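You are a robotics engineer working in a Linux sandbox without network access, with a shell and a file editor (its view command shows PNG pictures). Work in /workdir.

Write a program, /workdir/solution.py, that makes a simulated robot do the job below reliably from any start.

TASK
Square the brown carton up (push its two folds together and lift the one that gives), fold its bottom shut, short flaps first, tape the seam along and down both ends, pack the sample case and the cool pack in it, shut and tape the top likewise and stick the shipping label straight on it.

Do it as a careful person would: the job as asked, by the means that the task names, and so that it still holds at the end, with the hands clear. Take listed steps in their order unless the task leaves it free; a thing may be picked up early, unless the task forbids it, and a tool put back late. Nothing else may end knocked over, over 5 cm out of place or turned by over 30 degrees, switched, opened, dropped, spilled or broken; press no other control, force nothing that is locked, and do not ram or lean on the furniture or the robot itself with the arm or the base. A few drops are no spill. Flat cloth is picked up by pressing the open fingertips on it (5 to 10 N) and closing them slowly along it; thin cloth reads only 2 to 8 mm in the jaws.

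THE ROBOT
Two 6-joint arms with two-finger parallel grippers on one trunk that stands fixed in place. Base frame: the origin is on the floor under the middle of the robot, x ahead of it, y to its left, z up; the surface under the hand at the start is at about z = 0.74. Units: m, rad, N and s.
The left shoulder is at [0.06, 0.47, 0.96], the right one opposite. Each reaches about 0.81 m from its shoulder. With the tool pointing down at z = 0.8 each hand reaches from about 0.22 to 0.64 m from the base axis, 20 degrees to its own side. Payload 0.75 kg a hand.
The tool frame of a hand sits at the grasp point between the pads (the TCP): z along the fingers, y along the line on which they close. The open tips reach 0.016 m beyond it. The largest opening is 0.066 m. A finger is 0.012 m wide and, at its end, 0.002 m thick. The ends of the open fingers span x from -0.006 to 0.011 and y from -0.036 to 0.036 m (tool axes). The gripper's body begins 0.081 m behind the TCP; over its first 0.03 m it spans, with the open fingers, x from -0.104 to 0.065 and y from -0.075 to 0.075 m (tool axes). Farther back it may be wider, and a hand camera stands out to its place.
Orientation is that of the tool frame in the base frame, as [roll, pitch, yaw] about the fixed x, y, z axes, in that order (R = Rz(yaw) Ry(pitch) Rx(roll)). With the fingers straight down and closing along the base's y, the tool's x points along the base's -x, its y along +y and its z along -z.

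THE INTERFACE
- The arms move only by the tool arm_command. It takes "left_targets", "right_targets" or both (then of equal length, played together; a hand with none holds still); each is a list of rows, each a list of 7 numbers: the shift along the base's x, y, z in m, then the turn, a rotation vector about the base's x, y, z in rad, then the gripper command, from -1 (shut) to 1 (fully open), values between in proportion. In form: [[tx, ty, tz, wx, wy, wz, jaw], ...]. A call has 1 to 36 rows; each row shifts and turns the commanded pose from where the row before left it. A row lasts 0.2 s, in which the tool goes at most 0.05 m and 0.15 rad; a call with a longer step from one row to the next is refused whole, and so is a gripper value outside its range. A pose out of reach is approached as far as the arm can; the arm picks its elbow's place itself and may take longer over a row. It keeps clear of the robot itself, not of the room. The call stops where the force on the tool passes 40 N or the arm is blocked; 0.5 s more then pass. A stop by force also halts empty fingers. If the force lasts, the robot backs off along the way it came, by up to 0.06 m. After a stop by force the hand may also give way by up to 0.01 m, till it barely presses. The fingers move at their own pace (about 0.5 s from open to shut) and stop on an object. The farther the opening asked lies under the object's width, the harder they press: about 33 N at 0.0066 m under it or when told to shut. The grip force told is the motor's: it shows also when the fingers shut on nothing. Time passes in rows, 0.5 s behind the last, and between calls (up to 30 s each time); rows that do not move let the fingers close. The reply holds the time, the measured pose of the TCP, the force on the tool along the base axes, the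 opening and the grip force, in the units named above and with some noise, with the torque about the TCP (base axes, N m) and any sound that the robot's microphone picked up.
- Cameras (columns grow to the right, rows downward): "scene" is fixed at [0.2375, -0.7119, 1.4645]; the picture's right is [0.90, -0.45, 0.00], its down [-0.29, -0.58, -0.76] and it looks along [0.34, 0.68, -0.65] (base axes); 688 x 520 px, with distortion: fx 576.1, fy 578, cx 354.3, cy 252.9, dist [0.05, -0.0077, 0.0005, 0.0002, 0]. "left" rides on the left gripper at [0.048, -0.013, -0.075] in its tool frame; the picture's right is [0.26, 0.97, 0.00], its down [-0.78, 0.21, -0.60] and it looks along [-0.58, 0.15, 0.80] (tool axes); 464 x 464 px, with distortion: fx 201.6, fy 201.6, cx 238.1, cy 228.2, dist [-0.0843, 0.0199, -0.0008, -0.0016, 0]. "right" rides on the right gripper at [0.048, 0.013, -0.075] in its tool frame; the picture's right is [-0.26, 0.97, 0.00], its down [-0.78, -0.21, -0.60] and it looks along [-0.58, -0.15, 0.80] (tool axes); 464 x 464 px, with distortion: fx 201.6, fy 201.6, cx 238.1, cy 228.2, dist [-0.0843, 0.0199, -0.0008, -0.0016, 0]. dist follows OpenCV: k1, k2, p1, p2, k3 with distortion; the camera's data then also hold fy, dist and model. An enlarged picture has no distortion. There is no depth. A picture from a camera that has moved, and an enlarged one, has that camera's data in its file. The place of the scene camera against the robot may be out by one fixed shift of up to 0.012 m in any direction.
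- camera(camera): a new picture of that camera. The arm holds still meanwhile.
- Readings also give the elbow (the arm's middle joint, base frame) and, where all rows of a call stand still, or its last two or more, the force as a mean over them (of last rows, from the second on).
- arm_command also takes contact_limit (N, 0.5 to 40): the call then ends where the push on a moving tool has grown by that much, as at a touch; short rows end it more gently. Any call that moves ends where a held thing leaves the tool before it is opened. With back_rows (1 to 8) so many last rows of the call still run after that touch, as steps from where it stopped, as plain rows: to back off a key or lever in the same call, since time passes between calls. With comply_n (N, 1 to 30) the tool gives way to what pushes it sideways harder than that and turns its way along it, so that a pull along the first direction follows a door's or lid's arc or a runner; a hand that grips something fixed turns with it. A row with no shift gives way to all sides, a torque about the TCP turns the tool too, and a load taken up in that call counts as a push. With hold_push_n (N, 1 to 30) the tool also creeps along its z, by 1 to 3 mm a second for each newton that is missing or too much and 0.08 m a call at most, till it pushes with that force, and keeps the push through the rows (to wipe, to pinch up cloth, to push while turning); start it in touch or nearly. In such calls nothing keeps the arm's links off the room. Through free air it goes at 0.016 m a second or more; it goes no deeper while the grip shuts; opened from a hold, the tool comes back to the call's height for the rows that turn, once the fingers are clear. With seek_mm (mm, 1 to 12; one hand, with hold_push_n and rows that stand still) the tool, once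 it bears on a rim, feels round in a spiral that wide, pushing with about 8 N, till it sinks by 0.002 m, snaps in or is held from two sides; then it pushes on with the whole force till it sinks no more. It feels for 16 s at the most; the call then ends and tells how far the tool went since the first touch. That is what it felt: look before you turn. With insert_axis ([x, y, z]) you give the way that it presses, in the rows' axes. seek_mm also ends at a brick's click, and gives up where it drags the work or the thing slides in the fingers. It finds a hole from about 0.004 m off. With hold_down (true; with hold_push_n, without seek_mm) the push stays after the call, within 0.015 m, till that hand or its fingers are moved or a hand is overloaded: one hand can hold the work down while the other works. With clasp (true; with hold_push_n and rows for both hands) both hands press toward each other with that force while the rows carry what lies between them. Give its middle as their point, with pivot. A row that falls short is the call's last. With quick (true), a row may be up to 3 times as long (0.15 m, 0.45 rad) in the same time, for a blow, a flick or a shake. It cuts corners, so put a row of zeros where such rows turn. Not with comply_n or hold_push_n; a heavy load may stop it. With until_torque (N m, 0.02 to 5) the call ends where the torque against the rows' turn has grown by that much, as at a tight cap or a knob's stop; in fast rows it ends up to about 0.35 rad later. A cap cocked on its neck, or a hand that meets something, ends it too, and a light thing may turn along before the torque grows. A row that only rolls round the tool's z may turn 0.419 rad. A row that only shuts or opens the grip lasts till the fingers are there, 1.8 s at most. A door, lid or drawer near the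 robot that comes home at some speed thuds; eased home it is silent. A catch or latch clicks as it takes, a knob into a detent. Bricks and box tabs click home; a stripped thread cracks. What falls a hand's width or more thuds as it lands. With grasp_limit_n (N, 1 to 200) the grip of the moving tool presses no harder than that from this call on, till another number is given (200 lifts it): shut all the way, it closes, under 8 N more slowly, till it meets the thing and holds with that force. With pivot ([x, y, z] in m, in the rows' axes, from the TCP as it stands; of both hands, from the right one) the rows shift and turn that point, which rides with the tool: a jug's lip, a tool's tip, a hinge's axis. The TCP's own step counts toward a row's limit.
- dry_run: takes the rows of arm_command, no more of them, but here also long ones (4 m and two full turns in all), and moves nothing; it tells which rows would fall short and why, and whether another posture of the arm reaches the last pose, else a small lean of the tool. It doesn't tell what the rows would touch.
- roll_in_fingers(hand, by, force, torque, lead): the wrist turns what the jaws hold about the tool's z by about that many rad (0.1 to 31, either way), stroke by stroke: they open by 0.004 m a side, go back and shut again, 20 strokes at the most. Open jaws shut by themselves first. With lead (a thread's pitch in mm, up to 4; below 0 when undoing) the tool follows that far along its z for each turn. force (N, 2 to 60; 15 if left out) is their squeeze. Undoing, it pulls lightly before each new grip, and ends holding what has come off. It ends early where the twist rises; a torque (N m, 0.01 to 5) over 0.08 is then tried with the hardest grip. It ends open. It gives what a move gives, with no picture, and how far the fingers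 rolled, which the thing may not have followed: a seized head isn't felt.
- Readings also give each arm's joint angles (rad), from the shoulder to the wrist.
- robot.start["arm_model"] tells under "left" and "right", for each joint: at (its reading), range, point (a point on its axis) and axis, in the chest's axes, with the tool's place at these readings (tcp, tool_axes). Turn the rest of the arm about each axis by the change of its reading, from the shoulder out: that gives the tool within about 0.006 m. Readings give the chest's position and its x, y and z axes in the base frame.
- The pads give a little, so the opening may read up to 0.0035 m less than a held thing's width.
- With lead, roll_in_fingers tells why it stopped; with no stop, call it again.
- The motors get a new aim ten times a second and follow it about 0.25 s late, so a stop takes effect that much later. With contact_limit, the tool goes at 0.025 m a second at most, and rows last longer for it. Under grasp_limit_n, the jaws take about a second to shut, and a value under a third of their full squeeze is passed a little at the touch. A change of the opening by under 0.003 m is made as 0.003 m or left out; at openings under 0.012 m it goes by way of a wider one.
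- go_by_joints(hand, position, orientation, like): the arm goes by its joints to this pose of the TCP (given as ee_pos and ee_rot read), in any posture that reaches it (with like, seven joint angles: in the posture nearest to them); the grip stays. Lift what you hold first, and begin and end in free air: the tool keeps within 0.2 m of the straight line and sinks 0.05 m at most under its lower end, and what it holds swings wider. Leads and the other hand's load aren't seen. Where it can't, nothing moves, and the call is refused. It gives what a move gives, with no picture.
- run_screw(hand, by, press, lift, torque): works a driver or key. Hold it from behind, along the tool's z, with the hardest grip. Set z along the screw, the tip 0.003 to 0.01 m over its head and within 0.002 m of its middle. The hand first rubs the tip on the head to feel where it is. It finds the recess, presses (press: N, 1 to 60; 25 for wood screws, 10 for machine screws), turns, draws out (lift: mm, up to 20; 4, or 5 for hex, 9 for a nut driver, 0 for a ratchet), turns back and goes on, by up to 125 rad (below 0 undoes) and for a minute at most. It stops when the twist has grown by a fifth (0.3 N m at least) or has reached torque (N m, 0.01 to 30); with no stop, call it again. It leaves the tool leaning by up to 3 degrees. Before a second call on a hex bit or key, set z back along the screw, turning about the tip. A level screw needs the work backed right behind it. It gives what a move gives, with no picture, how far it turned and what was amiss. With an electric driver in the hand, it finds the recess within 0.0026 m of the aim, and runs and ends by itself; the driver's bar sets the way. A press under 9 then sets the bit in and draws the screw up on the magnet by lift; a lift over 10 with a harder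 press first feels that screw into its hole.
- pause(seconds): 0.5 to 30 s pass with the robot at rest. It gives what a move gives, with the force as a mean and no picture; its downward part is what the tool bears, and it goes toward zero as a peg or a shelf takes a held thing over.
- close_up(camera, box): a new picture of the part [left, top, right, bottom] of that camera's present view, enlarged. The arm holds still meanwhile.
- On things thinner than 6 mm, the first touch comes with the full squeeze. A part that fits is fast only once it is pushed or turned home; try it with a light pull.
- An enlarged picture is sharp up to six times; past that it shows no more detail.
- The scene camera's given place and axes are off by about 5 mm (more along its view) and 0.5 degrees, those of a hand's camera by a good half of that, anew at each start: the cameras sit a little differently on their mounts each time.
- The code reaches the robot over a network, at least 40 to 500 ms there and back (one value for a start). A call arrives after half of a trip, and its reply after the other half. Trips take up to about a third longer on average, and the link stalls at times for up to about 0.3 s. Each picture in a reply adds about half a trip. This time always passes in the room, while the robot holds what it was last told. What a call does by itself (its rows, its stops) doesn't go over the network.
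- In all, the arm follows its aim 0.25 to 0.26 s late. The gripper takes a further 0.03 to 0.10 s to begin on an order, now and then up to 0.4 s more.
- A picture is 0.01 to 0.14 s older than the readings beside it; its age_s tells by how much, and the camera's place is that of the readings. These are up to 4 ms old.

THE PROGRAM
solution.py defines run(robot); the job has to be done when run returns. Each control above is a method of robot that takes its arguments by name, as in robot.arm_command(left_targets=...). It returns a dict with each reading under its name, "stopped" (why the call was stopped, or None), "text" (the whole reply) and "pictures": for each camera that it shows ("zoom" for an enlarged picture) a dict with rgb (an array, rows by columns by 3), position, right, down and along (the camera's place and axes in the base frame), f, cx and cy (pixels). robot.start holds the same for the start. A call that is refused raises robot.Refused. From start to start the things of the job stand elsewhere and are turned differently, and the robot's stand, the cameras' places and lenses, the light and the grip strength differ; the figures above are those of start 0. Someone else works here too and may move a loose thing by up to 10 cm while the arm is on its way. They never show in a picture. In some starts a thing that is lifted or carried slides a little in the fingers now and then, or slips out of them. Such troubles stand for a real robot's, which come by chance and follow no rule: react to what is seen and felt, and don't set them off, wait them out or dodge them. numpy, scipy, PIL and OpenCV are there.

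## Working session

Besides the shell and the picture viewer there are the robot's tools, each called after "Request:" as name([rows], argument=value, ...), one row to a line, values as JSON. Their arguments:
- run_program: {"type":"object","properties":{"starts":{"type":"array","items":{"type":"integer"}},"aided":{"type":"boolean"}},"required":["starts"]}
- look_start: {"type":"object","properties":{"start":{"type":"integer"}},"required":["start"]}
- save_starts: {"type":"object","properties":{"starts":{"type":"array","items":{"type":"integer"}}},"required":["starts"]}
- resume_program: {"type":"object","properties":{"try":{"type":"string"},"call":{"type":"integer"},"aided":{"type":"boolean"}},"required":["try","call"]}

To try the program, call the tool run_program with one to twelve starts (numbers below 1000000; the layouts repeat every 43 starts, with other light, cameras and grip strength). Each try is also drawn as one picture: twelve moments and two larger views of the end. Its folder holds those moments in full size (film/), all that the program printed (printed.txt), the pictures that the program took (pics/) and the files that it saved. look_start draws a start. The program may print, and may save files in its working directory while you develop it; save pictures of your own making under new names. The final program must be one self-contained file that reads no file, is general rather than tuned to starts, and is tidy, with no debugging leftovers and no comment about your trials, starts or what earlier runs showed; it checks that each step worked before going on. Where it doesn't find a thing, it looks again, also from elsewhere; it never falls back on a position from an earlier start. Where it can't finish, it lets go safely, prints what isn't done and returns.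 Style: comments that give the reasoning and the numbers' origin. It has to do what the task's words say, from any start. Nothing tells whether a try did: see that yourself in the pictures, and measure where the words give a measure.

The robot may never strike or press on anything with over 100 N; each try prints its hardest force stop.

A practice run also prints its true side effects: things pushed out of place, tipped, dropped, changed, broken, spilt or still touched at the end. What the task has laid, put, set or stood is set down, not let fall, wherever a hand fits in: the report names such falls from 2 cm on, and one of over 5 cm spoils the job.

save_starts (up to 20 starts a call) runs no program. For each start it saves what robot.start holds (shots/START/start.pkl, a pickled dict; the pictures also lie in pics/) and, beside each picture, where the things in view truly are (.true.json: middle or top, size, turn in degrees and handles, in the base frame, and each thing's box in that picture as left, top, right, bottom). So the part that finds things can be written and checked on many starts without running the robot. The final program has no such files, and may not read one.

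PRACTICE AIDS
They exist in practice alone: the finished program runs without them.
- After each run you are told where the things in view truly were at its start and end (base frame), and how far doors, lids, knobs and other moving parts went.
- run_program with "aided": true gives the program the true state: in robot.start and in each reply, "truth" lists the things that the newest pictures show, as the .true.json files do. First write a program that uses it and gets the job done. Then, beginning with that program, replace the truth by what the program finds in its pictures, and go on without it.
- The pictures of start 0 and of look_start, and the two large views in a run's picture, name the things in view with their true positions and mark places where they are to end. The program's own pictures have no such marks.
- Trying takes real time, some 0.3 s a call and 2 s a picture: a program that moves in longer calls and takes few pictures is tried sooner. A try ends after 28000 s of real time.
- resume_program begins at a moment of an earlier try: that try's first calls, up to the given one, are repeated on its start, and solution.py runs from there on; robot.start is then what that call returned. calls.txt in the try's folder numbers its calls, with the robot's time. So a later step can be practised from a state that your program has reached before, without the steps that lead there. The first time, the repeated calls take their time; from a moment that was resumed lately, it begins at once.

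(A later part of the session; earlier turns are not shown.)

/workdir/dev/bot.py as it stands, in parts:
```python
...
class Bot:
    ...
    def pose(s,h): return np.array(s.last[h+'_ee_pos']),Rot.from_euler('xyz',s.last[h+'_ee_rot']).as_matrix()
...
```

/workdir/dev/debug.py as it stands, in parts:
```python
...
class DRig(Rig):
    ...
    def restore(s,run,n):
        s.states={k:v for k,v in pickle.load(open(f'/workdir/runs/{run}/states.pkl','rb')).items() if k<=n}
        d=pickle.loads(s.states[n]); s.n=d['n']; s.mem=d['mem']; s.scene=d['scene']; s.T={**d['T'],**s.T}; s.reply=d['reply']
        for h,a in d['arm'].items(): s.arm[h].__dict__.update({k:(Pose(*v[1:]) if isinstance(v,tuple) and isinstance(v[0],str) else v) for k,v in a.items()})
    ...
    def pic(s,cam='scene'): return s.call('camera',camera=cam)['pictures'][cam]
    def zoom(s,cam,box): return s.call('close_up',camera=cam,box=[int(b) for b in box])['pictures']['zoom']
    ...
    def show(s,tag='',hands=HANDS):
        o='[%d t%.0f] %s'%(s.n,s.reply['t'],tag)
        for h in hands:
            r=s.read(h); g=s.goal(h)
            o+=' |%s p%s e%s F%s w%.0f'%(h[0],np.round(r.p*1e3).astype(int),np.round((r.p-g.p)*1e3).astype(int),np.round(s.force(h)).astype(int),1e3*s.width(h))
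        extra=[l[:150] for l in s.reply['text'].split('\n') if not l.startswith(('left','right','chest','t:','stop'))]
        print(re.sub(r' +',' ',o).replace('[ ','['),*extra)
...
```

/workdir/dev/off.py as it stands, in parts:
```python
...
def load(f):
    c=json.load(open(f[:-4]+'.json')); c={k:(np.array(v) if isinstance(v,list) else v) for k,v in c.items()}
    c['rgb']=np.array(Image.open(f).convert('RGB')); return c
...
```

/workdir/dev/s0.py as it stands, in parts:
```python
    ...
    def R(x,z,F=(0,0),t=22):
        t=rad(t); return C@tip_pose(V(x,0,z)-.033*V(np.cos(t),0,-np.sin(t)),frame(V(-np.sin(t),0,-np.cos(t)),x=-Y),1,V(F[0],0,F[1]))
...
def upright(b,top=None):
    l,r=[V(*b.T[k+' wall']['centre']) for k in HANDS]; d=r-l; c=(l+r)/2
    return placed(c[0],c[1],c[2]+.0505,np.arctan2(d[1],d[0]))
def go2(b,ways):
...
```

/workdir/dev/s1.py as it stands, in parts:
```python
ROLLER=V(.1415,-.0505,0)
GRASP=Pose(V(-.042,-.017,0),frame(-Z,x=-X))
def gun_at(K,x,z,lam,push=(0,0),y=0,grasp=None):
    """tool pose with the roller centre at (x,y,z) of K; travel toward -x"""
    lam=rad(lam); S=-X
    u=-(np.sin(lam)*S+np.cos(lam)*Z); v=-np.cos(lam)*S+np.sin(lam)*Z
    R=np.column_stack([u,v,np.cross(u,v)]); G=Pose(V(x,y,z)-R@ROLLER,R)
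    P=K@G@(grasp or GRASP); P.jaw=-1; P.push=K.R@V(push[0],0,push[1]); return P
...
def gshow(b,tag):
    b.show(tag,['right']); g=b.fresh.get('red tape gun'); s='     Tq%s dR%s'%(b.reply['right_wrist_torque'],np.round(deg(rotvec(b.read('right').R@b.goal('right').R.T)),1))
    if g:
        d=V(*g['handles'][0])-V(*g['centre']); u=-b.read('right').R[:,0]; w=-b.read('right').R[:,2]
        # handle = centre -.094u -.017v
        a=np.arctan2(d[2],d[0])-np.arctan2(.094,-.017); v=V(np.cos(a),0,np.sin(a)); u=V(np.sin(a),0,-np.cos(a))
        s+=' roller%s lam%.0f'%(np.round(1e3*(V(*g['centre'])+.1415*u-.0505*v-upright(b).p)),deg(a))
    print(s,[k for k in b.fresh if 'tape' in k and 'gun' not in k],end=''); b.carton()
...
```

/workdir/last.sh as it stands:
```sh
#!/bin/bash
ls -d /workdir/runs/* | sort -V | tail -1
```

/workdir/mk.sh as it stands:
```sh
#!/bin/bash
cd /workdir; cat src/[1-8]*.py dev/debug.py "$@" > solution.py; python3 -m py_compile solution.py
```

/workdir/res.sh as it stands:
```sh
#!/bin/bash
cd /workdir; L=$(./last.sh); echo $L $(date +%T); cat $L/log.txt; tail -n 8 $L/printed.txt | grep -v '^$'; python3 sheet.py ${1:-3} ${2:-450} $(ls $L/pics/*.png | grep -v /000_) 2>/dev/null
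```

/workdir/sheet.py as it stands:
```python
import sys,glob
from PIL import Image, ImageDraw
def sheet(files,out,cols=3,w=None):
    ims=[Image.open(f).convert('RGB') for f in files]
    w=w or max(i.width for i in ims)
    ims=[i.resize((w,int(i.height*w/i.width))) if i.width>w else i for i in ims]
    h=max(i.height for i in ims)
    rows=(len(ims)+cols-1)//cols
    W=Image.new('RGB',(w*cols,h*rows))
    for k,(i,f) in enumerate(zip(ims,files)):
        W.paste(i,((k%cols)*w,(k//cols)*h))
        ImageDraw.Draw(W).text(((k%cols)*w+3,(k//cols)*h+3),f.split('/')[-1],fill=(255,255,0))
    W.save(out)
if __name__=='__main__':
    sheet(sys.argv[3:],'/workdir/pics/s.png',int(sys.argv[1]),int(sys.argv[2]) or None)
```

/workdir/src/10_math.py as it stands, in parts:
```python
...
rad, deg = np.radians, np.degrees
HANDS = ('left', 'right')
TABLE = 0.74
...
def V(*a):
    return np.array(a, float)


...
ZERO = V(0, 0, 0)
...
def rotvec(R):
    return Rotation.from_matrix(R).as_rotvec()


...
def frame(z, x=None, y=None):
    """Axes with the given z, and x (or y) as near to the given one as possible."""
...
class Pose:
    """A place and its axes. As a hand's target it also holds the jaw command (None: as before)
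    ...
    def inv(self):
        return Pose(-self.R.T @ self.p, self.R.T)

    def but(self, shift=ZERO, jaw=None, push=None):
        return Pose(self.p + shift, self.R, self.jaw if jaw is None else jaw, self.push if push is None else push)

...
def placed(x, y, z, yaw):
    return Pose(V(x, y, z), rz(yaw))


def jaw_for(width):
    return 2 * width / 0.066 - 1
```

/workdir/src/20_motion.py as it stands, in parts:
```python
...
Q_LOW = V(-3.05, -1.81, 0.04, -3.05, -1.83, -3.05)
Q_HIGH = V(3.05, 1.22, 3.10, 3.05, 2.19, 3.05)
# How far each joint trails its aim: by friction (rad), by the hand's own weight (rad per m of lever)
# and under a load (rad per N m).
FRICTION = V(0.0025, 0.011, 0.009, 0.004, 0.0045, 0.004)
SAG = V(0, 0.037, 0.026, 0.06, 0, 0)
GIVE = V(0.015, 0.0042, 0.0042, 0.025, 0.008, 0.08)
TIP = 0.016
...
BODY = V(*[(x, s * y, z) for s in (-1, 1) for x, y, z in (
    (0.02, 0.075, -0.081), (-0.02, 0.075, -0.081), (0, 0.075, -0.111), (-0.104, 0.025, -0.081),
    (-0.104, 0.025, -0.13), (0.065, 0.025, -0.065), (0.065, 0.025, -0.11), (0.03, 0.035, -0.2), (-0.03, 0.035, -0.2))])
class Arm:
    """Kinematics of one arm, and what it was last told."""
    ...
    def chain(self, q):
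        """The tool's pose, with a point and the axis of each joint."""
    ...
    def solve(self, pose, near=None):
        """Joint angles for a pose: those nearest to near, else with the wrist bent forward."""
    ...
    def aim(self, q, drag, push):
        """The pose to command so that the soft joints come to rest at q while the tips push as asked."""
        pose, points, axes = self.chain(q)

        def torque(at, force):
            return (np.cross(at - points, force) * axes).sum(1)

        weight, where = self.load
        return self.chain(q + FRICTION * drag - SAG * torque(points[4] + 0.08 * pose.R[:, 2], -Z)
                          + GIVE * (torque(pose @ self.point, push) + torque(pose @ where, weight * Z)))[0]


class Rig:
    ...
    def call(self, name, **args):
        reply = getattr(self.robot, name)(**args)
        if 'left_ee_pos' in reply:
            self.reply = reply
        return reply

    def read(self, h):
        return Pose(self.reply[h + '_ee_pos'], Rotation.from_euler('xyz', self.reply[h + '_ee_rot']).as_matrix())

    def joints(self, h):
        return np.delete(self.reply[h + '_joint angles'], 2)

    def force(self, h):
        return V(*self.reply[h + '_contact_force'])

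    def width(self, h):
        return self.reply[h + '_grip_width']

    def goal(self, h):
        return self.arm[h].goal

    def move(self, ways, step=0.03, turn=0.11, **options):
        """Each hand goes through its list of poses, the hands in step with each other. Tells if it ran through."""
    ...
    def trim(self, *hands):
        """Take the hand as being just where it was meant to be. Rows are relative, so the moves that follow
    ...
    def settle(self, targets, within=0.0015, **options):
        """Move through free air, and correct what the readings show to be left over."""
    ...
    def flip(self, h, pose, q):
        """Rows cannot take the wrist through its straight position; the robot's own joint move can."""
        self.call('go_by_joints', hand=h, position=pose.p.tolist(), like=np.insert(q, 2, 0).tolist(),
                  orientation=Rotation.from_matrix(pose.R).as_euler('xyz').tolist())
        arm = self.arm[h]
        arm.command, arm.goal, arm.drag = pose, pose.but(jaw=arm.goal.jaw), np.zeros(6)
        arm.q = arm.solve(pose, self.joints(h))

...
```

```bash
cd /workdir && cat > dev/e18.py <<'EOF'
def main(b):
    rng=np.random.default_rng(int(abs(b.read('left').p[0])*1e4)); data=[]
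    def safe(a,q):
        P,pts,_=a.chain(q); pp=np.vstack([P@BODY,P.p,pts[3]])
        return (q>Q_LOW+.2).all() and (q<Q_HIGH-.2).all() and .6<q[2]<2.5 and q[4]>.4 and pp[:,2].min()>.93 and pp[:,2].max()<1.45 and (pp[:,1]*a.side).min()>.03 and pp[:,0].max()<.64 and pp[:,0].min()>.2 and abs(q[0])<1.5
    Q={}
    for h,a in b.arm.items():
        P=Pose(V(.4,.25*a.side,1.03),frame(-Z,x=-X)); b.flip(h,P,a.solve(P)); Q[h]=a.solve(P)
    C={h:b.arm[h].chain(Q[h])[0] for h in HANDS}; drift={h:np.zeros(6) for h in HANDS}
    for i in range(70):
        rows={};D={}
        for h,a in b.arm.items():
            if i%8==0: drift[h]=rng.normal(size=6)
            for k in range(3000):
                sg=np.where(rng.normal(size=6)+.7*drift[h]*(k<300)>0,1,-1); dq=sg*rng.uniform(.09,.2,6)*V(1,1,1.3,1.5,1.3,1.5)
                if safe(a,Q[h]+dq): break
            else: dq=0*dq
            D[h]=dq
        n=7
        for h,a in b.arm.items():
            rows[h]=[]
            for k in range(1,n+1):
                P=a.chain(Q[h]+D[h]*k/n)[0]; rows[h].append([*map(float,P.p-C[h].p),*map(float,rotvec(P.R@C[h].R.T)),1.]); C[h]=P
            Q[h]=Q[h]+D[h]
        r=b.call('arm_command',**{h+'_targets':rows[h] for h in HANDS})
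        if r['stopped'] or 'out of reach' in r['text']: break
        for h,a in b.arm.items(): data.append((h,Q[h],D[h],a.solve(b.read(h),Q[h]),b.joints(h),b.force(h),r[h+'_wrist_torque']))
    pickle.dump(data,open('data.pkl','wb')); print(len(data),b.reply['t'])
EOF
./mk.sh dev/e18.py
```

```text
(no output)
```

Request:
run_program(starts=[24,3,7], aided=true)

```text
start 24: the program ran to its end; ended at 146 s after 72 calls; force stops 0; side effects: none; picture: runs/042_start24/film.png
truly, at the start (base frame, m): brown carton middle [0.367, -0.028, 0.742], turned -90.0 degrees; sample case middle [0.414, 0.22, 0.771], turned -90.0 degrees; brown carton inside top [0.322, -0.028, 0.816], turned -90.0 degrees; cool pack middle [0.31, 0.22, 0.761], turned -90.0 degrees; shipping label middle [0.536, 0.19, 0.815], turned -90.0 degrees; brown carton left wall middle [0.367, 0.005, 0.748], turned to 2.0 degrees (shut 90.0, open 0.0); brown carton left bottom flap middle [0.283, 0.005, 0.748], turned to 0.0 degrees (shut 90.0, open 0.0); brown carton front bottom flap middle [0.279, -0.028, 0.742], turned to 0.0 degrees (shut 90.0, open 0.0); brown carton back wall middle [0.367, -0.173, 0.751], turned to 178.0 degrees (shut 90.0, open 0.0); brown carton left top flap middle [0.451, 0.005, 0.748], turned to 0.0 degrees (shut 90.0, open 0.0); brown carton back bottom flap middle [0.279, -0.173, 0.751], turned to 0.0 degrees (shut 90.0, open 0.0); brown carton front top flap middle [0.455, -0.028, 0.742], turned to 0.0 degrees (shut 90.0, open 0.0); brown carton back top flap middle [0.455, -0.173, 0.751], turned to 0.0 degrees (shut 90.0, open 0.0); cold goods tray middle [0.362, 0.22, 0.748], turned -90.0 degrees; label feeder middle [0.562, 0.19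, 0.777], turned -90.0 degrees; red tape gun middle [0.407, -0.4, 0.769], turned 0.0 degrees
truly, at the end (base frame, m): brown carton middle [0.367, -0.028, 0.742], turned -90.0 degrees; sample case middle [0.414, 0.22, 0.771], turned -90.0 degrees; brown carton inside top [0.322, -0.028, 0.816], turned -90.0 degrees; cool pack middle [0.31, 0.22, 0.761], turned -90.0 degrees; shipping label middle [0.536, 0.19, 0.815], turned -90.0 degrees
truly, parts that move: brown carton left wall turns from 90 (shut) to 0 (open) degrees: 2 at the start, 2 to 2 on the way, 2 at the end; brown carton left bottom flap turns from 90 (shut) to 0 (open) degrees: 0 at the start, 0 to 0 on the way, 0 at the end; brown carton front bottom flap turns from 90 (shut) to 0 (open) degrees: 0 at the start, 0 to 0 on the way, 0 at the end; brown carton back wall turns from 90 (shut) to 0 (open) degrees: 178 at the start, 178 to 178 on the way, 178 at the end; brown carton left top flap turns from 90 (shut) to 0 (open) degrees: 0 at the start, 0 to 0 on the way, 0 at the end; brown carton back bottom flap turns from 90 (shut) to 0 (open) degrees: 0 at the start, 0 to 0 on the way, 0 at the end; brown carton front top flap turns from 90 (shut) to 0 (open) degrees: 0 at the start, 0 to 0 on the way, 0 at the end; brown carton back top flap turns from 90 (shut) to 0 (open) degrees: 0 at the start, 0 to 0 on the way, 0 at the end

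start 3: the program ran to its end; ended at 147 s after 72 calls; force stops 0; side effects: none; picture: runs/042_start3/film.png
truly, at the start (base frame, m): brown carton middle [0.416, -0.115, 0.742], turned -87.0 degrees; sample case middle [0.388, 0.117, 0.771], turned 177.0 degrees; brown carton inside top [0.371, -0.117, 0.816], turned -87.0 degrees; cool pack middle [0.394, 0.221, 0.761], turned 177.0 degrees; shipping label middle [0.615, 0.072, 0.815], turned -77.0 degrees; brown carton left bottom flap middle [0.33, -0.087, 0.748], turned to 0.0 degrees (shut 90.0, open 0.0); brown carton front bottom flap middle [0.328, -0.12, 0.742], turned to 0.0 degrees (shut 90.0, open 0.0); brown carton left wall middle [0.414, -0.082, 0.748], turned to 2.0 degrees (shut 90.0, open 0.0); cold goods tray middle [0.391, 0.169, 0.748], turned 177.0 degrees; brown carton back bottom flap middle [0.337, -0.264, 0.751], turned to 0.0 degrees (shut 90.0, open 0.0); brown carton back wall middle [0.424, -0.259, 0.751], turned to 178.0 degrees (shut 90.0, open 0.0); brown carton left top flap middle [0.497, -0.077, 0.748], turned to 0.0 degrees (shut 90.0, open 0.0); brown carton front top flap middle [0.503, -0.109, 0.742], turned to 0.0 degrees (shut 90.0, open 0.0); brown carton back top flap middle [0.512, -0.254, 0.751], turned to 0.0 degrees (shut 90.0, open 0.0); label feeder middle [0.64, 0.078, 0.777], turned -77.0 degrees; red tape gun middle [0.441, -0.492, 0.769], turned 16.0 degrees
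truly, at the end (base frame, m): brown carton middle [0.416, -0.115, 0.742], turned -87.0 degrees; sample case middle [0.388, 0.117, 0.771], turned 177.0 degrees; brown carton inside top [0.371, -0.117, 0.816], turned -87.0 degrees; cool pack middle [0.394, 0.221, 0.761], turned 177.0 degrees; shipping label middle [0.615, 0.072, 0.815], turned -77.0 degrees
truly, parts that move: brown carton left bottom flap turns from 90 (shut) to 0 (open) degrees: 0 at the start, 0 to 0 on the way, 0 at the end; brown carton front bottom flap turns from 90 (shut) to 0 (open) degrees: 0 at the start, 0 to 0 on the way, 0 at the end; brown carton left wall turns from 90 (shut) to 0 (open) degrees: 2 at the start, 2 to 2 on the way, 2 at the end; brown carton back bottom flap turns from 90 (shut) to 0 (open) degrees: 0 at the start, 0 to 0 on the way, 0 at the end; brown carton back wall turns from 90 (shut) to 0 (open) degrees: 178 at the start, 178 to 178 on the way, 178 at the end; brown carton left top flap turns from 90 (shut) to 0 (open) degrees: 0 at the start, 0 to 0 on the way, 0 at the end; brown carton front top flap turns from 90 (shut) to 0 (open) degrees: 0 at the start, 0 to 0 on the way, 0 at the end; brown carton back top flap turns from 90 (shut) to 0 (open) degrees: 0 at the start, 0 to 0 on the way, 0 at the end

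start 7: the program ran to its end; ended at 162 s after 72 calls; force stops 0; side effects: none; picture: runs/042_start7/film.png
truly, at the start (base frame, m): brown carton middle [0.412, -0.085, 0.742], turned -106.0 degrees; sample case middle [0.405, 0.221, 0.771], turned 2.0 degrees; brown carton inside top [0.369, -0.073, 0.816], turned -106.0 degrees; cool pack middle [0.41, 0.117, 0.761], turned 2.0 degrees; shipping label middle [0.578, 0.154, 0.815], turned -62.0 degrees; cold goods tray middle [0.408, 0.169, 0.748], turned 2.0 degrees; label feeder middle [0.601, 0.166, 0.777], turned -62.0 degrees; brown carton left bottom flap middle [0.34, -0.031, 0.748], turned to 0.0 degrees (shut 90.0, open 0.0); brown carton left wall middle [0.421, -0.054, 0.748], turned to 2.0 degrees (shut 90.0, open 0.0); brown carton back bottom flap middle [0.288, -0.201, 0.751], turned to 0.0 degrees (shut 90.0, open 0.0); brown carton front bottom flap middle [0.327, -0.061, 0.742], turned to 0.0 degrees (shut 90.0, open 0.0); brown carton back wall middle [0.372, -0.225, 0.751], turned to 178.0 degrees (shut 90.0, open 0.0); brown carton left top flap middle [0.501, -0.077, 0.748], turned to 0.0 degrees (shut 90.0, open 0.0); brown carton front top flap middle [0.496, -0.109, 0.742], turned to 0.0 degrees (shut 90.0, open 0.0); brown carton back top flap middle [0.456, -0.249, 0.751], turned to 0.0 degrees (shut 90.0, open 0.0)
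truly, at the end (base frame, m): brown carton middle [0.412, -0.085, 0.742], turned -106.0 degrees; sample case middle [0.405, 0.221, 0.771], turned 2.0 degrees; brown carton inside top [0.369, -0.073, 0.816], turned -106.0 degrees; cool pack middle [0.41, 0.117, 0.761], turned 2.0 degrees; shipping label middle [0.578, 0.154, 0.815], turned -62.0 degrees
truly, parts that move: brown carton left bottom flap turns from 90 (shut) to 0 (open) degrees: 0 at the start, 0 to 0 on the way, 0 at the end; brown carton left wall turns from 90 (shut) to 0 (open) degrees: 2 at the start, 2 to 2 on the way, 2 at the end; brown carton back bottom flap turns from 90 (shut) to 0 (open) degrees: 0 at the start, 0 to 0 on the way, 0 at the end; brown carton front bottom flap turns from 90 (shut) to 0 (open) degrees: 0 at the start, 0 to 0 on the way, 0 at the end; brown carton back wall turns from 90 (shut) to 0 (open) degrees: 178 at the start, 178 to 178 on the way, 178 at the end; brown carton left top flap turns from 90 (shut) to 0 (open) degrees: 0 at the start, 0 to 0 on the way, 0 at the end; brown carton front top flap turns from 90 (shut) to 0 (open) degrees: 0 at the start, 0 to 0 on the way, 0 at the end; brown carton back top flap turns from 90 (shut) to 0 (open) degrees: 0 at the start, 0 to 0 on the way, 0 at the end
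```

```bash
cd /workdir; ls runs | tail -4; for r in $(ls -d runs/04[2-9]*); do cat $r/log.txt; tail -3 $r/printed.txt; done
```

```text
041_start24
042_start24
042_start3
042_start7
140 146.2
140 146.9
140 161.3
```

```bash
cd /workdir
cat > dev/fit4.py <<'EOF'
exec(open('/workdir/src/10_math.py').read()); exec(open('/workdir/src/20_motion.py').read())
import pickle,glob
np.set_printoptions(precision=4,suppress=True,linewidth=200)
rows=[]
for i,f in enumerate(sorted(glob.glob('/workdir/runs/042*/data.pkl'))):
    for h,Q,D,qr,qj,F,T in pickle.load(open(f,'rb')):
        if not D.any(): continue
        a=Arm(h); P,pts,ax=a.chain(qr); lever=lambda c:(np.cross(c-pts,-Z)*ax).sum(1)
        L=np.array([lever(pts[2])*(np.arange(6)<2),lever(pts[3])*(np.arange(6)<3),lever(pts[3]+.1*P.R[:,2])-lever(pts[3])*(np.arange(6)>=3),lever(pts[3]-.1*P.R[:,0])-lever(pts[3])])
        tau=(np.cross(P.p-pts,F)*ax).sum(1)+ax@V(*T)
        rows.append((i*2+(h=='right'),Q-qr,np.sign(D),L,tau,qj-qr))
g=np.array([r[0] for r in rows]); E=np.array([r[1] for r in rows]); S=np.array([r[2] for r in rows]); L=np.array([r[3] for r in rows]); TAU=np.array([r[4] for r in rows])
print(len(g),np.array([r[5] for r in rows]).std(0))
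for j in range(6):
    e,s=E[:,j],S[:,j]; l=L[:,:,j]
    def fit(nm,A):
        c=np.linalg.lstsq(A,e,rcond=1e-6)[0]; r=A@c-e; print(j,nm,c,'rms %.4f'%r.std(),'by group: bias',np.array([r[g==k].mean() for k in range(6)]),'fr',np.array([(r*s)[g==k].mean() for k in range(6)]))
    fit('s,l',np.c_[s,l[:,2]])
    fit('s,L',np.c_[s,l])
    fit('s,L,s|l|',np.c_[s,l,s*abs(l[:,2])])
    fit('s,L,s|l|,1',np.c_[s,l,s*abs(l[:,2]),s*0+1])
    fit('tau',np.c_[TAU[:,j],l])
EOF
python3 dev/fit4.py
```

```text
420 [0.0007 0.0009 0.0013 0.0014 0.0012 0.0014]
0 s,l [0.0018 0.    ] rms 0.0029 by group: bias [-0.001  -0.0008 -0.0008  0.001   0.0019 -0.0007] fr [ 0.0004  0.0005  0.0001 -0.0006 -0.0006  0.0002]
0 s,L [0.0018 0.     0.     0.     0.    ] rms 0.0029 by group: bias [-0.001  -0.0008 -0.0008  0.001   0.0019 -0.0007] fr [ 0.0004  0.0005  0.0001 -0.0006 -0.0006  0.0002]
0 s,L,s|l| [0.0018 0.     0.     0.     0.     0.    ] rms 0.0029 by group: bias [-0.001  -0.0008 -0.0008  0.001   0.0019 -0.0007] fr [ 0.0004  0.0005  0.0001 -0.0006 -0.0006  0.0002]
0 s,L,s|l|,1 [0.0018 0.     0.     0.     0.     0.     0.0001] rms 0.0029 by group: bias [-0.0009 -0.0008 -0.0007  0.0011  0.002  -0.0007] fr [ 0.0004  0.0005  0.0001 -0.0006 -0.0006  0.0002]
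0 tau [-0.0001  0.      0.      0.      0.    ] rms 0.0034 by group: bias [-0.0007 -0.0008 -0.0008  0.0012  0.0022 -0.0005] fr [-0.0014 -0.0013 -0.0017 -0.0024 -0.0024 -0.0015]
1 s,l [ 0.0122 -0.0362] rms 0.0053 by group: bias [-0.0002 -0.0017 -0.0007  0.0011 -0.0016  0.0018] fr [-0.0024 -0.0002  0.0017  0.0005  0.002  -0.0016]
1 s,L [ 0.0125 -0.0232  0.0115 -0.0396 -0.0006] rms 0.0052 by group: bias [-0.0011 -0.0019  0.0007  0.0015 -0.0003  0.0012] fr [-0.0024 -0.0001  0.0017  0.0005  0.0018 -0.0016]
1 s,L,s|l| [ 0.0009 -0.0199  0.0097 -0.04    0.0005  0.027 ] rms 0.0047 by group: bias [-0.001  -0.0019  0.0006  0.0014 -0.0003  0.0013] fr [-0.0003 -0.0001  0.0006 -0.0004  0.0005 -0.0003]
1 s,L,s|l|,1 [ 0.0009 -0.0234  0.0125 -0.039   0.0006  0.0269 -0.0012] rms 0.0047 by group: bias [-0.001  -0.0019  0.0006  0.0014 -0.0003  0.0013] fr [-0.0003 -0.0001  0.0006 -0.0004  0.0005 -0.0003]
1 tau [-0.0076  0.0145 -0.0353 -0.0014  0.0146] rms 0.0096 by group: bias [ 0.0002 -0.0015 -0.0003  0.0004  0.0003  0.0011] fr [-0.0074 -0.0092 -0.008  -0.0026 -0.0034 -0.0025]
2 s,l [ 0.0083 -0.0291] rms 0.0081 by group: bias [ 0.0014  0.004  -0.0027 -0.0013 -0.001   0.0011] fr [ 0.0012 -0.0008 -0.0008  0.0005 -0.0006  0.0005]
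2 s,L [ 0.0084  0.     -0.048   0.0136  0.008 ] rms 0.0079 by group: bias [ 0.0018  0.0021 -0.0021 -0.0018  0.0002  0.0001] fr [ 0.0011 -0.0008 -0.001   0.0009 -0.0007  0.0006]
2 s,L,s|l| [ 0.0077 -0.     -0.0483  0.0139  0.0082  0.0025] rms 0.0079 by group: bias [ 0.0018  0.0021 -0.0021 -0.0018  0.0002  0.0001] fr [ 0.0011 -0.0009 -0.0009  0.0008 -0.0007  0.0006]
2 s,L,s|l|,1 [ 0.0077  0.     -0.0311  0.018   0.0083  0.0026 -0.0061] rms 0.0079 by group: bias [ 0.0017  0.0019 -0.0019 -0.002   0.0003 -0.    ] fr [ 0.001  -0.0009 -0.001   0.0008 -0.0006  0.0007]
2 tau [-0.0058 -0.     -0.0489  0.015   0.0157] rms 0.0098 by group: bias [ 0.001   0.0027 -0.0017 -0.0024  0.001  -0.0005] fr [-0.0031 -0.0031 -0.0024 -0.0063 -0.0044 -0.0064]
3 s,l [ 0.0047 -0.0675] rms 0.0043 by group: bias [-0.0008 -0.     -0.0009  0.0006  0.0011  0.0002] fr [-0.0013  0.0001 -0.0004  0.0004  0.0002  0.001 ]
3 s,L [ 0.0047 -0.      0.     -0.0674 -0.0006] rms 0.0043 by group: bias [-0.0008 -0.     -0.0009  0.0006  0.0012  0.0002] fr [-0.0013  0.0001 -0.0004  0.0004  0.0002  0.001 ]
3 s,L,s|l| [ 0.0043 -0.      0.     -0.0673 -0.0007  0.0089] rms 0.0043 by group: bias [-0.0008  0.     -0.0009  0.0005  0.0011  0.0002] fr [-0.0014  0.0002 -0.0006  0.0005  0.0001  0.0011]
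3 s,L,s|l|,1 [ 0.0043  0.      0.     -0.0676 -0.0007  0.0088 -0.    ] rms 0.0043 by group: bias [-0.0008 -0.     -0.0009  0.0005  0.0011  0.0001] fr [-0.0014  0.0002 -0.0005  0.0005  0.0001  0.0011]
3 tau [-0.0025  0.      0.     -0.0734 -0.0046] rms 0.0063 by group: bias [-0.0012  0.0001 -0.0008  0.0003  0.0009  0.0002] fr [-0.0058 -0.0043 -0.005  -0.0042 -0.0044 -0.0036]
4 s,l [ 0.0045 -0.0488] rms 0.0043 by group: bias [-0.0002  0.     -0.0002  0.0002 -0.0005  0.0025] fr [-0.0005 -0.0004  0.0001 -0.0003  0.001   0.0001]
4 s,L [ 0.0045 -0.     -0.     -0.049   0.0011] rms 0.0043 by group: bias [-0.0002  0.0001 -0.0002  0.0002 -0.0005  0.0025] fr [-0.0005 -0.0004  0.0001 -0.0003  0.001   0.0001]
4 s,L,s|l| [ 0.005  -0.      0.     -0.0491  0.0013 -0.0146] rms 0.0042 by group: bias [-0.0002  0.0001 -0.0002  0.0003 -0.0005  0.0026] fr [-0.0005 -0.0002 -0.     -0.0002  0.0008  0.0001]
4 s,L,s|l|,1 [ 0.0051  0.     -0.     -0.0501  0.0037 -0.0153 -0.0004] rms 0.0042 by group: bias [-0.0005 -0.0002 -0.0006 -0.0001 -0.0008  0.0023] fr [-0.0005 -0.0002  0.     -0.0002  0.0008  0.0001]
4 tau [ 0.      0.     -0.     -0.0511 -0.0001] rms 0.0062 by group: bias [-0.0001 -0.0002 -0.      0.0001 -0.0004  0.0024] fr [-0.005  -0.0049 -0.0044 -0.0048 -0.0035 -0.0043]
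5 s,l [0.0033 0.    ] rms 0.0055 by group: bias [ 0.0013 -0.0003 -0.0002 -0.0005 -0.0003 -0.0023] fr [-0.0002  0.0005  0.0007 -0.0001 -0.0012  0.0003]
5 s,L [ 0.0033  0.      0.     -0.     -0.0271] rms 0.0052 by group: bias [ 0.      0.0001 -0.0003 -0.0019 -0.0006 -0.0013] fr [-0.0003  0.0002  0.0008  0.0001 -0.001   0.0002]
5 s,L,s|l| [ 0.0033  0.      0.     -0.     -0.0271 -0.    ] rms 0.0052 by group: bias [ 0.      0.0001 -0.0003 -0.0019 -0.0006 -0.0013] fr [-0.0003  0.0002  0.0008  0.0001 -0.001   0.0002]
5 s,L,s|l|,1 [ 0.0033  0.      0.     -0.     -0.0293 -0.      0.0007] rms 0.0052 by group: bias [ 0.0006  0.0008  0.0004 -0.0013  0.0001 -0.0006] fr [-0.0003  0.      0.0009  0.     -0.001   0.0003]
5 tau [-0.0252  0.      0.      0.     -0.0261] rms 0.0061 by group: bias [ 0.0004  0.0006 -0.0008 -0.0015 -0.0005 -0.0013] fr [-0.0033 -0.0029 -0.0023 -0.0031 -0.0041 -0.0028]
```

```bash
cd /workdir && python3 - <<'EOF'
s=open('src/20_motion.py').read()
s=s.replace("""# How far each joint trails its aim: by friction (rad), by the hand's own weight (rad per m of lever)
# and under a load (rad per N m).
FRICTION = V(0.0025, 0.011, 0.009, 0.004, 0.0045, 0.004)
SAG = V(0, 0.037, 0.026, 0.06, 0, 0)
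""","""# How far each joint trails its aim, measured as command less reading: by friction (rad), by the arm's own
# weight (rad per m of lever) and under a load (rad per N m). The shoulder's friction grows with what it bears.
FRICTION = V(0.002, 0.001, 0.0085, 0.0045, 0.0045, 0.0035)
LOAD_FRICTION = V(0, 0.72, 0, 0, 0, 0)
SAG = V(0, 0.036, 0.029, 0.08, 0.06, 0)
""")
s=s.replace("""        return self.chain(q + FRICTION * drag - SAG * torque(points[4] + 0.08 * pose.R[:, 2], -Z)
                          + GIVE * (torque(pose @ self.point, push) + torque(pose @ where, weight * Z)))[0]
""","""        bend = (SAG * torque(points[4] + 0.08 * pose.R[:, 2], Z)
                + GIVE * (torque(pose @ self.point, push) + torque(pose @ where, weight * Z)))
        return self.chain(q + bend + (FRICTION + LOAD_FRICTION * np.abs(bend)) * drag)[0]
""")
s=s.replace("""    def goal(self, h):
""","""    def heard(self, sound):
        return bool(re.search('heard:.*' + sound, self.reply['text']))

    def goal(self, h):
""")
open('src/20_motion.py','w').write(s)
EOF
cat > dev/e17.py <<'EOF'
def main(b):
    b.restore('038_start24',96); b.arm['right'].point=GRASP.inv()@ROLLER; b.trim('right')
    K=upright(b); gshow(b,'start')
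    b.settle(dict(right=[gun_at(K,.14,-.065,-3),gun_at(K,.13,-.055,-3)]),step=.005); gshow(b,'near')
    b.move(dict(right=gun_at(K,.121,-.05,-3)),step=.005); gshow(b,'at')
    z=-.05
    for f in (2,2.5,3,3.5,4,4.5,5):
        b.move(dict(right=[gun_at(K,.121,z,-3,(-f,0))]*2),step=.005); gshow(b,'press %.1f'%f)
        if b.heard('rip'): break
        z+=.003
        b.move(dict(right=gun_at(K,.121,z,-3,(-f,0))),step=.005); gshow(b,'roll')
        if b.heard('rip'): break
    b.zoom('right',[190,330,320,460])
    b.move(dict(right=gun_at(K,.121,0,-3,(-f,0))),step=.005); gshow(b,'up')
    b.zoom('right',[190,330,320,460])
    for a in (30,60,90):
        c,s=np.cos(rad(a)),np.sin(rad(a))
        b.move(dict(right=gun_at(K,.107+.014*c,.018*s,0,(-f*c,0))),step=.005); gshow(b,'round %d'%a)
    b.move(dict(right=gun_at(K,.097,.014,0,(0,-6))),step=.005); gshow(b,'top')
    b.zoom('right',[190,330,320,460])
EOF
./mk.sh dev/s0.py dev/s1.py dev/e17.py
```

```text
(no output)
```

Request:
resume_program(try="038_start24", call=96, aided=true)

```text
start 24: the program ran to its end; ended at 294 s after 26 calls; force stops 1, the hardest at 40 N; side effects: shipper back bottom is still touched; shipper front bottom is still touched; tape gun is still touched; picture: runs/043_start24/film.png
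truly, at the start (base frame, m): brown carton middle [0.367, -0.028, 0.742], turned -90.0 degrees; sample case middle [0.414, 0.22, 0.771], turned -90.0 degrees; brown carton inside top [0.322, -0.028, 0.816], turned -90.0 degrees; cool pack middle [0.31, 0.22, 0.761], turned -90.0 degrees; shipping label middle [0.536, 0.19, 0.815], turned -90.0 degrees; brown carton left wall middle [0.367, 0.005, 0.748], turned to 2.0 degrees (shut 90.0, open 0.0); brown carton left bottom flap middle [0.283, 0.005, 0.748], turned to 0.0 degrees (shut 90.0, open 0.0); brown carton front bottom flap middle [0.279, -0.028, 0.742], turned to 0.0 degrees (shut 90.0, open 0.0); brown carton back wall middle [0.367, -0.173, 0.751], turned to 178.0 degrees (shut 90.0, open 0.0); brown carton left top flap middle [0.451, 0.005, 0.748], turned to 0.0 degrees (shut 90.0, open 0.0); brown carton back bottom flap middle [0.279, -0.173, 0.751], turned to 0.0 degrees (shut 90.0, open 0.0); brown carton front top flap middle [0.455, -0.028, 0.742], turned to 0.0 degrees (shut 90.0, open 0.0); brown carton back top flap middle [0.455, -0.173, 0.751], turned to 0.0 degrees (shut 90.0, open 0.0); cold goods tray middle [0.362, 0.22, 0.748], turned -90.0 degrees; label feeder middle [0.562, 0.19, 0.777], turned -90.0 degrees; red tape gun middle [0.407, -0.4, 0.769], turned 0.0 degrees
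truly, at the end (base frame, m): brown carton middle [0.389, -0.129, 0.864], turned 1.0 degrees; sample case middle [0.414, 0.22, 0.771], turned -90.0 degrees; brown carton inside top [0.388, -0.055, 0.909], turned 1.0 degrees; cool pack middle [0.31, 0.22, 0.761], turned -90.0 degrees; shipping label middle [0.536, 0.19, 0.815], turned -90.0 degrees; brown carton left bottom flap middle [0.319, -0.056, 0.911], turned to 89.1 degrees (shut 90.0, open 0.0); red tape gun middle [0.552, -0.055, 1.027], turned -17.0 degrees; brown carton left wall middle [0.282, -0.056, 0.864], turned to 89.6 degrees (shut 90.0, open 0.0); brown carton front bottom flap middle [0.389, -0.093, 0.921], turned to 80.5 degrees (shut 90.0, open 0.0); brown carton back bottom flap middle [0.389, -0.017, 0.92], turned to 81.7 degrees (shut 90.0, open 0.0); brown carton back wall middle [0.388, 0.02, 0.864], turned to 90.4 degrees (shut 90.0, open 0.0); brown carton left top flap middle [0.282, -0.056, 0.78], turned to -0.0 degrees (shut 90.0, open 0.0); brown carton right bottom flap middle [0.459, -0.054, 0.911], turned to 89.2 degrees (shut 90.0, open 0.0); brown carton front top flap middle [0.389, -0.128, 0.776], turned to 2.0 degrees (shut 90.0, open 0.0); brown carton right wall middle [0.496, -0.053, 0.864], turned to 89.6 degrees (shut 90.0, open 0.0); brown carton right top flap middle [0.496, -0.054, 0.78], turned to -0.0 degrees (shut 90.0, open 0.0)
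truly, parts that move: brown carton left wall turns from 90 (shut) to 0 (open) degrees: 2 at the start, 2 to 90 on the way, 89.6 at the end; brown carton left bottom flap turns from 90 (shut) to 0 (open) degrees: 0 at the start, 0 to 90 on the way, 89.1 at the end; brown carton front bottom flap turns from 90 (shut) to 0 (open) degrees: 0 at the start, 0 to 89.9 on the way, 80.5 at the end; brown carton back wall turns from 90 (shut) to 0 (open) degrees: 178 at the start, 90 to 178 on the way, 90.4 at the end; brown carton left top flap turns from 90 (shut) to 0 (open) degrees: 0 at the start, 0 to 0 on the way, -0 at the end; brown carton back bottom flap turns from 90 (shut) to 0 (open) degrees: 0 at the start, 0 to 90.3 on the way, 81.7 at the end; brown carton front top flap turns from 90 (shut) to 0 (open) degrees: 0 at the start, 0 to 2 on the way, 2 at the end; brown carton back top flap turns from 90 (shut) to 0 (open) degrees: 0 at the start, 0 to 0 on the way, 0 at the end
```

```bash
cd /workdir && ./res.sh 4 450 | sed 's/C\[0.392, -0.127, 0.864\] y0 t90.*//'
```

```text
/workdir/runs/043_start24 08:22:45
[96 t268] start |r p[567 -54 1054] e[0 0 0] F[1 0 0] w22
     Tq[-0.14, 0.04, -0.13] dR[0. 0. 0.] roller[137.   4. -45.] lam0 []    
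  STOP 99 stopped in row 1 (right hand): the force on the tool passed its limit at 40 N (the readings are from after the stop); the commanded pose is now the measured one
[99 t272] near |r p[567 -52 1017] e[0 0 0] F[-4 -1 -3] w22
     Tq[0.13, 0.09, 0.11] dR[0. 0. 0.] roller[122.   8. -78.] lam-5 []    C[0.392, -0.128, 0.864] y0 t90 bb:86 bw:89 fb:86 lb:89 rb:89 
[100 t274] at |r p[561 -56 1023] e[5 -2 -23] F[13 4 -7] w22
     Tq[-0.05, -0.19, 0.13] dR[-1.2  0.7 -0.7] roller[120.   3. -73.] lam-4 []    C[0.392, -0.128, 0.864] y0 t90 bb:85 bw:89 fb:84 lb:89 rb:89 
[101 t275] press 2.0 |r p[561 -56 1024] e[4 -3 -22] F[13 4 -7] w22
     Tq[-0.11, -0.45, 0.12] dR[-1.1  0.7 -0.7] roller[122.   3. -73.] lam-3 []    C[0.392, -0.128, 0.864] y0 t90 bb:85 bw:89 fb:84 lb:89 rb:89 
[102 t276] roll |r p[560 -56 1026] e[4 -2 -23] F[9 1 -7] w22
     Tq[0.04, -0.43, 0.08] dR[-1.   0.7 -0.7] roller[122.   3. -71.] lam-3 []    C[0.392, -0.128, 0.864] y0 t90 bb:85 bw:89 fb:84 lb:89 rb:89 
[103 t277] press 2.5 |r p[560 -56 1026] e[4 -2 -22] F[2 -2 -8] w22
     Tq[-0.03, -0.48, -0.11] dR[-1.   0.8 -0.7] roller[122.   3. -70.] lam-3 []    C[0.392, -0.128, 0.864] y0 t90 bb:84 bw:89 fb:83 lb:89 rb:89 
[104 t278] roll |r p[560 -55 1029] e[4 -1 -23] F[3 0 -7] w22
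     Tq[0.02, -0.43, -0.05] dR[-0.9  0.8 -0.6] roller[122.   4. -68.] lam-3 []    C[0.392, -0.128, 0.864] y0 t90 bb:84 bw:89 fb:83 lb:89 rb:89 
[105 t279] press 3.0 |r p[560 -54 1030] e[4 -1 -22] F[5 1 -8] w22
     Tq[0.03, -0.47, -0.04] dR[-0.9  0.8 -0.6] roller[121.   4. -67.] lam-3 []    C[0.392, -0.128, 0.864] y0 t90 bb:84 bw:89 fb:83 lb:89 rb:89 
[106 t280] roll |r p[560 -54 1031] e[4 -1 -24] F[5 -1 -9] w22
     Tq[0.06, -0.5, 0.01] dR[-0.9  1.  -0.5] roller[122.   5. -66.] lam-3 []    C[0.392, -0.128, 0.864] y0 t90 bb:83 bw:89 fb:82 lb:89 rb:89 
[107 t280] press 3.5 |r p[559 -53 1032] e[2 0 -23] F[6 -1 -7] w22
     Tq[0.13, -0.55, 0.03] dR[-1.3  0.8 -0.4] roller[122.   6. -66.] lam-2 []    C[0.392, -0.128, 0.864] y0 t90 bb:83 bw:89 fb:82 lb:89 rb:89 
[108 t281] roll |r p[559 -53 1035] e[2 0 -23] F[6 1 -8] w22
     Tq[0.09, -0.54, 0.09] dR[-1.3  0.8 -0.5] roller[120.   7. -62.] lam-3 []    C[0.392, -0.128, 0.864] y0 t90 bb:83 bw:89 fb:82 lb:89 rb:89 
[109 t282] press 4.0 |r p[558 -52 1036] e[2 1 -22] F[8 1 -8] w22
     Tq[0.02, -0.58, 0.07] dR[-1.3  0.8 -0.4] roller[122.   6. -62.] lam-2 []    C[0.392, -0.128, 0.864] y0 t90 bb:83 bw:89 fb:82 lb:89 rb:89 
[110 t283] roll |r p[558 -52 1036] e[2 1 -24] F[4 0 -8] w22
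     Tq[0.11, -0.61, 0.06] dR[-1.3  0.9 -0.4] roller[122.   6. -61.] lam-2 []    C[0.392, -0.128, 0.864] y0 t90 bb:83 bw:89 fb:82 lb:89 rb:89 
[111 t284] press 4.5 |r p[558 -52 1041] e[2 2 -20] F[7 1 -7] w22
     Tq[-0.05, -0.61, -0.15] dR[-1.1  1.1 -0.3] roller[120.   8. -57.] lam-3 []    C[0.392, -0.128, 0.864] y0 t90 bb:82 bw:89 fb:81 lb:89 rb:89 
[112 t285] roll |r p[558 -52 1041] e[2 2 -23] F[8 3 -8] w22
     Tq[-0.01, -0.61, -0.17] dR[-1.1  1.  -0.2] roller[120.   8. -56.] lam-3 []    C[0.392, -0.128, 0.864] y0 t90 bb:82 bw:89 fb:81 lb:89 rb:89 
[113 t286] press 5.0 |r p[558 -51 1041] e[2 2 -23] F[8 2 -8] w22
     Tq[0.1, -0.7, -0.02] dR[-1.1  1.3 -0.2] roller[122.   7. -57.] lam-2 []    C[0.392, -0.128, 0.864] y0 t90 bb:82 bw:89 fb:81 lb:89 rb:89 
[114 t287] roll |r p[558 -51 1042] e[1 2 -25] F[6 1 -9] w22
     Tq[0.11, -0.71, -0.07] dR[-1.3  1.4 -0.1] roller[120.   8. -55.] lam-3 []    C[0.392, -0.128, 0.864] y1 t90 bb:82 bw:89 fb:81 lb:89 rb:89 
[116 t289] up |r p[557 -51 1073] e[0 2 -23] F[8 0 -8] w22 heard: rip
     Tq[0.09, -0.64, 0.12] dR[-1.3  1.6 -0.1] roller[120.   8. -26.] lam-3 []    C[0.391, -0.127, 0.864] y1 t90 bb:82 bw:89 fb:81 lb:89 rb:89 
[118 t290] round 30 |r p[546 -52 1083] e[1 1 -24] F[15 5 -5] w22
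     Tq[-0.03, -0.7, 0.13] dR[-1.4  1.7 -0.4] roller[121.   7. -18.] lam0 []    C[0.39, -0.128, 0.865] y1 t90 bb:82 bw:89 fb:81 ft:2 lb:89 rb:89 
[119 t291] round 60 |r p[543 -53 1090] e[3 0 -23] F[13 4 -6] w22
     Tq[0.0, -0.54, 0.11] dR[-1.2  0.6 -0.4] roller[119.   5. -11.] lam1 []    C[0.39, -0.128, 0.865] y1 t90 bb:82 bw:89 fb:81 ft:2 lb:89 rb:89 
[120 t292] round 90 |r p[540 -56 1092] e[7 -3 -24] F[12 5 -6] w22
     Tq[-0.07, -0.31, 0.19] dR[-1.  -0.4 -0.9] roller[122.   4. -10.] lam2 []    C[0.39, -0.128, 0.865] y1 t90 bb:82 bw:89 fb:81 ft:2 lb:89 rb:89 
[121 t294] top |r p[536 -59 1069] e[13 -6 -43] F[13 5 -5] w22
     Tq[0.16, -0.5, 0.16] dR[-3.1 -1.5 -1.7] roller[120.  -1. -32.] lam3 []    C[0.389, -0.129, 0.864] y1 t90 bb:81 bw:89 fb:80 ft:2 lb:89 rb:89 
```

View /workdir/pics/s.png

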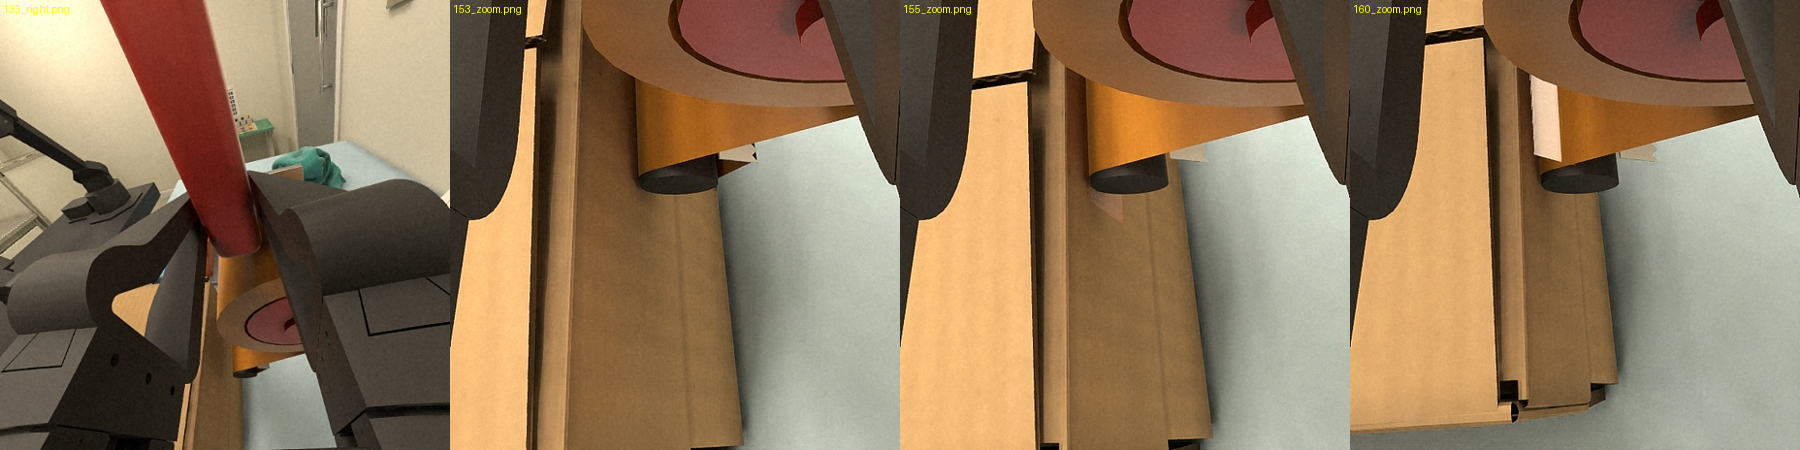

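```bash
cd /workdir
cat > dev/e19.py <<'EOF'
def main(b):
    global GRASP
    g=b.T['red tape gun']; G=placed(*g['centre'],rad(g['yaw']))
    K=placed(.55,-.36,TABLE,0)
    for al,dz,du in ((0,-.008,-.042),(30,-.006,-.042)):
        a=rad(al); GRASP=Pose(V(du,-.017,dz),frame(V(np.sin(a),0,-np.cos(a)),x=-X)); arm=b.arm['right']
        P=(G@GRASP).but(jaw=jaw_for(.05))
        go2(b,dict(right=[P.but(shift=.15*Z),P])); b.settle(dict(right=[P.but(shift=.05*Z),P])); b.show('at gun',['right'])
        b.move(dict(right=[P.but(jaw=-1)]*3),grasp_limit_n=200); b.show('grip',['right']); print(b.reply['right_gripper_force'])
        arm.load=(3,GRASP.inv()@V(.03,0,0)); arm.point=GRASP.inv()@V(.0375,.0085,0)
        b.move(dict(right=[P.but(shift=.03*Z,jaw=-1),P.but(shift=.25*Z,jaw=-1)]),step=.02)
        b.pic('right')
        # press the roll (no glue on its outside) on the table: lever .08 .. use the handle end instead for the other sense
        arm.point=GRASP.inv()@ROLLER
        path=[gun_at(K,0,z,60) for z in (.1,.012)]
        if al==0: path=[gun_at(K,0,z,60) for z in (.1,.012)]
        go2(b,dict(right=path)); b.settle(dict(right=gun_at(K,0,.025,60)))
        def rep(tag):
            g=b.fresh.get('red tape gun'); R=b.read('right').R@GRASP.R.T; s=''
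            if g: d=V(*g['handles'][0])-V(*g['centre']); d0=R@V(-.094,-.017,0); s='slip %.1f'%deg(np.arctan2(d[2],-d[0])-np.arctan2(d0[2],-d0[0]))
            print(al,tag,'Tq',b.reply['right_wrist_torque'],'F',b.force('right'),'w%.1f'%(1e3*b.width('right')),b.reply['right_gripper_force'],s,b.heard('rip'))
        rep('free')
        for z in (.012,0,-.006,-.012,-.018,-.024,-.03,-.04,-.05):
            b.move(dict(right=gun_at(K,0,z,60)),step=.005); rep(z)
        b.move(dict(right=gun_at(K,0,.03,60)),step=.01); rep('free')
        b.pic()
        if al: break
        b.move(dict(right=gun_at(K,0,.15,60)))
        P=P.but(jaw=-1); go2(b,dict(right=[P.but(shift=.2*Z),P])); b.settle(dict(right=P.but(shift=.02*Z))); b.move(dict(right=P),step=.005)
        arm.load=(0,ZERO); P=P.but(jaw=jaw_for(.05)); b.move(dict(right=[P,P,P,P.but(shift=.15*Z)]))
        g=b.T['red tape gun']; G=placed(*g['centre'],rad(g['yaw'])); print(g)
EOF
./mk.sh dev/s0.py dev/s1.py dev/e19.py
```

```text
(no output)
```

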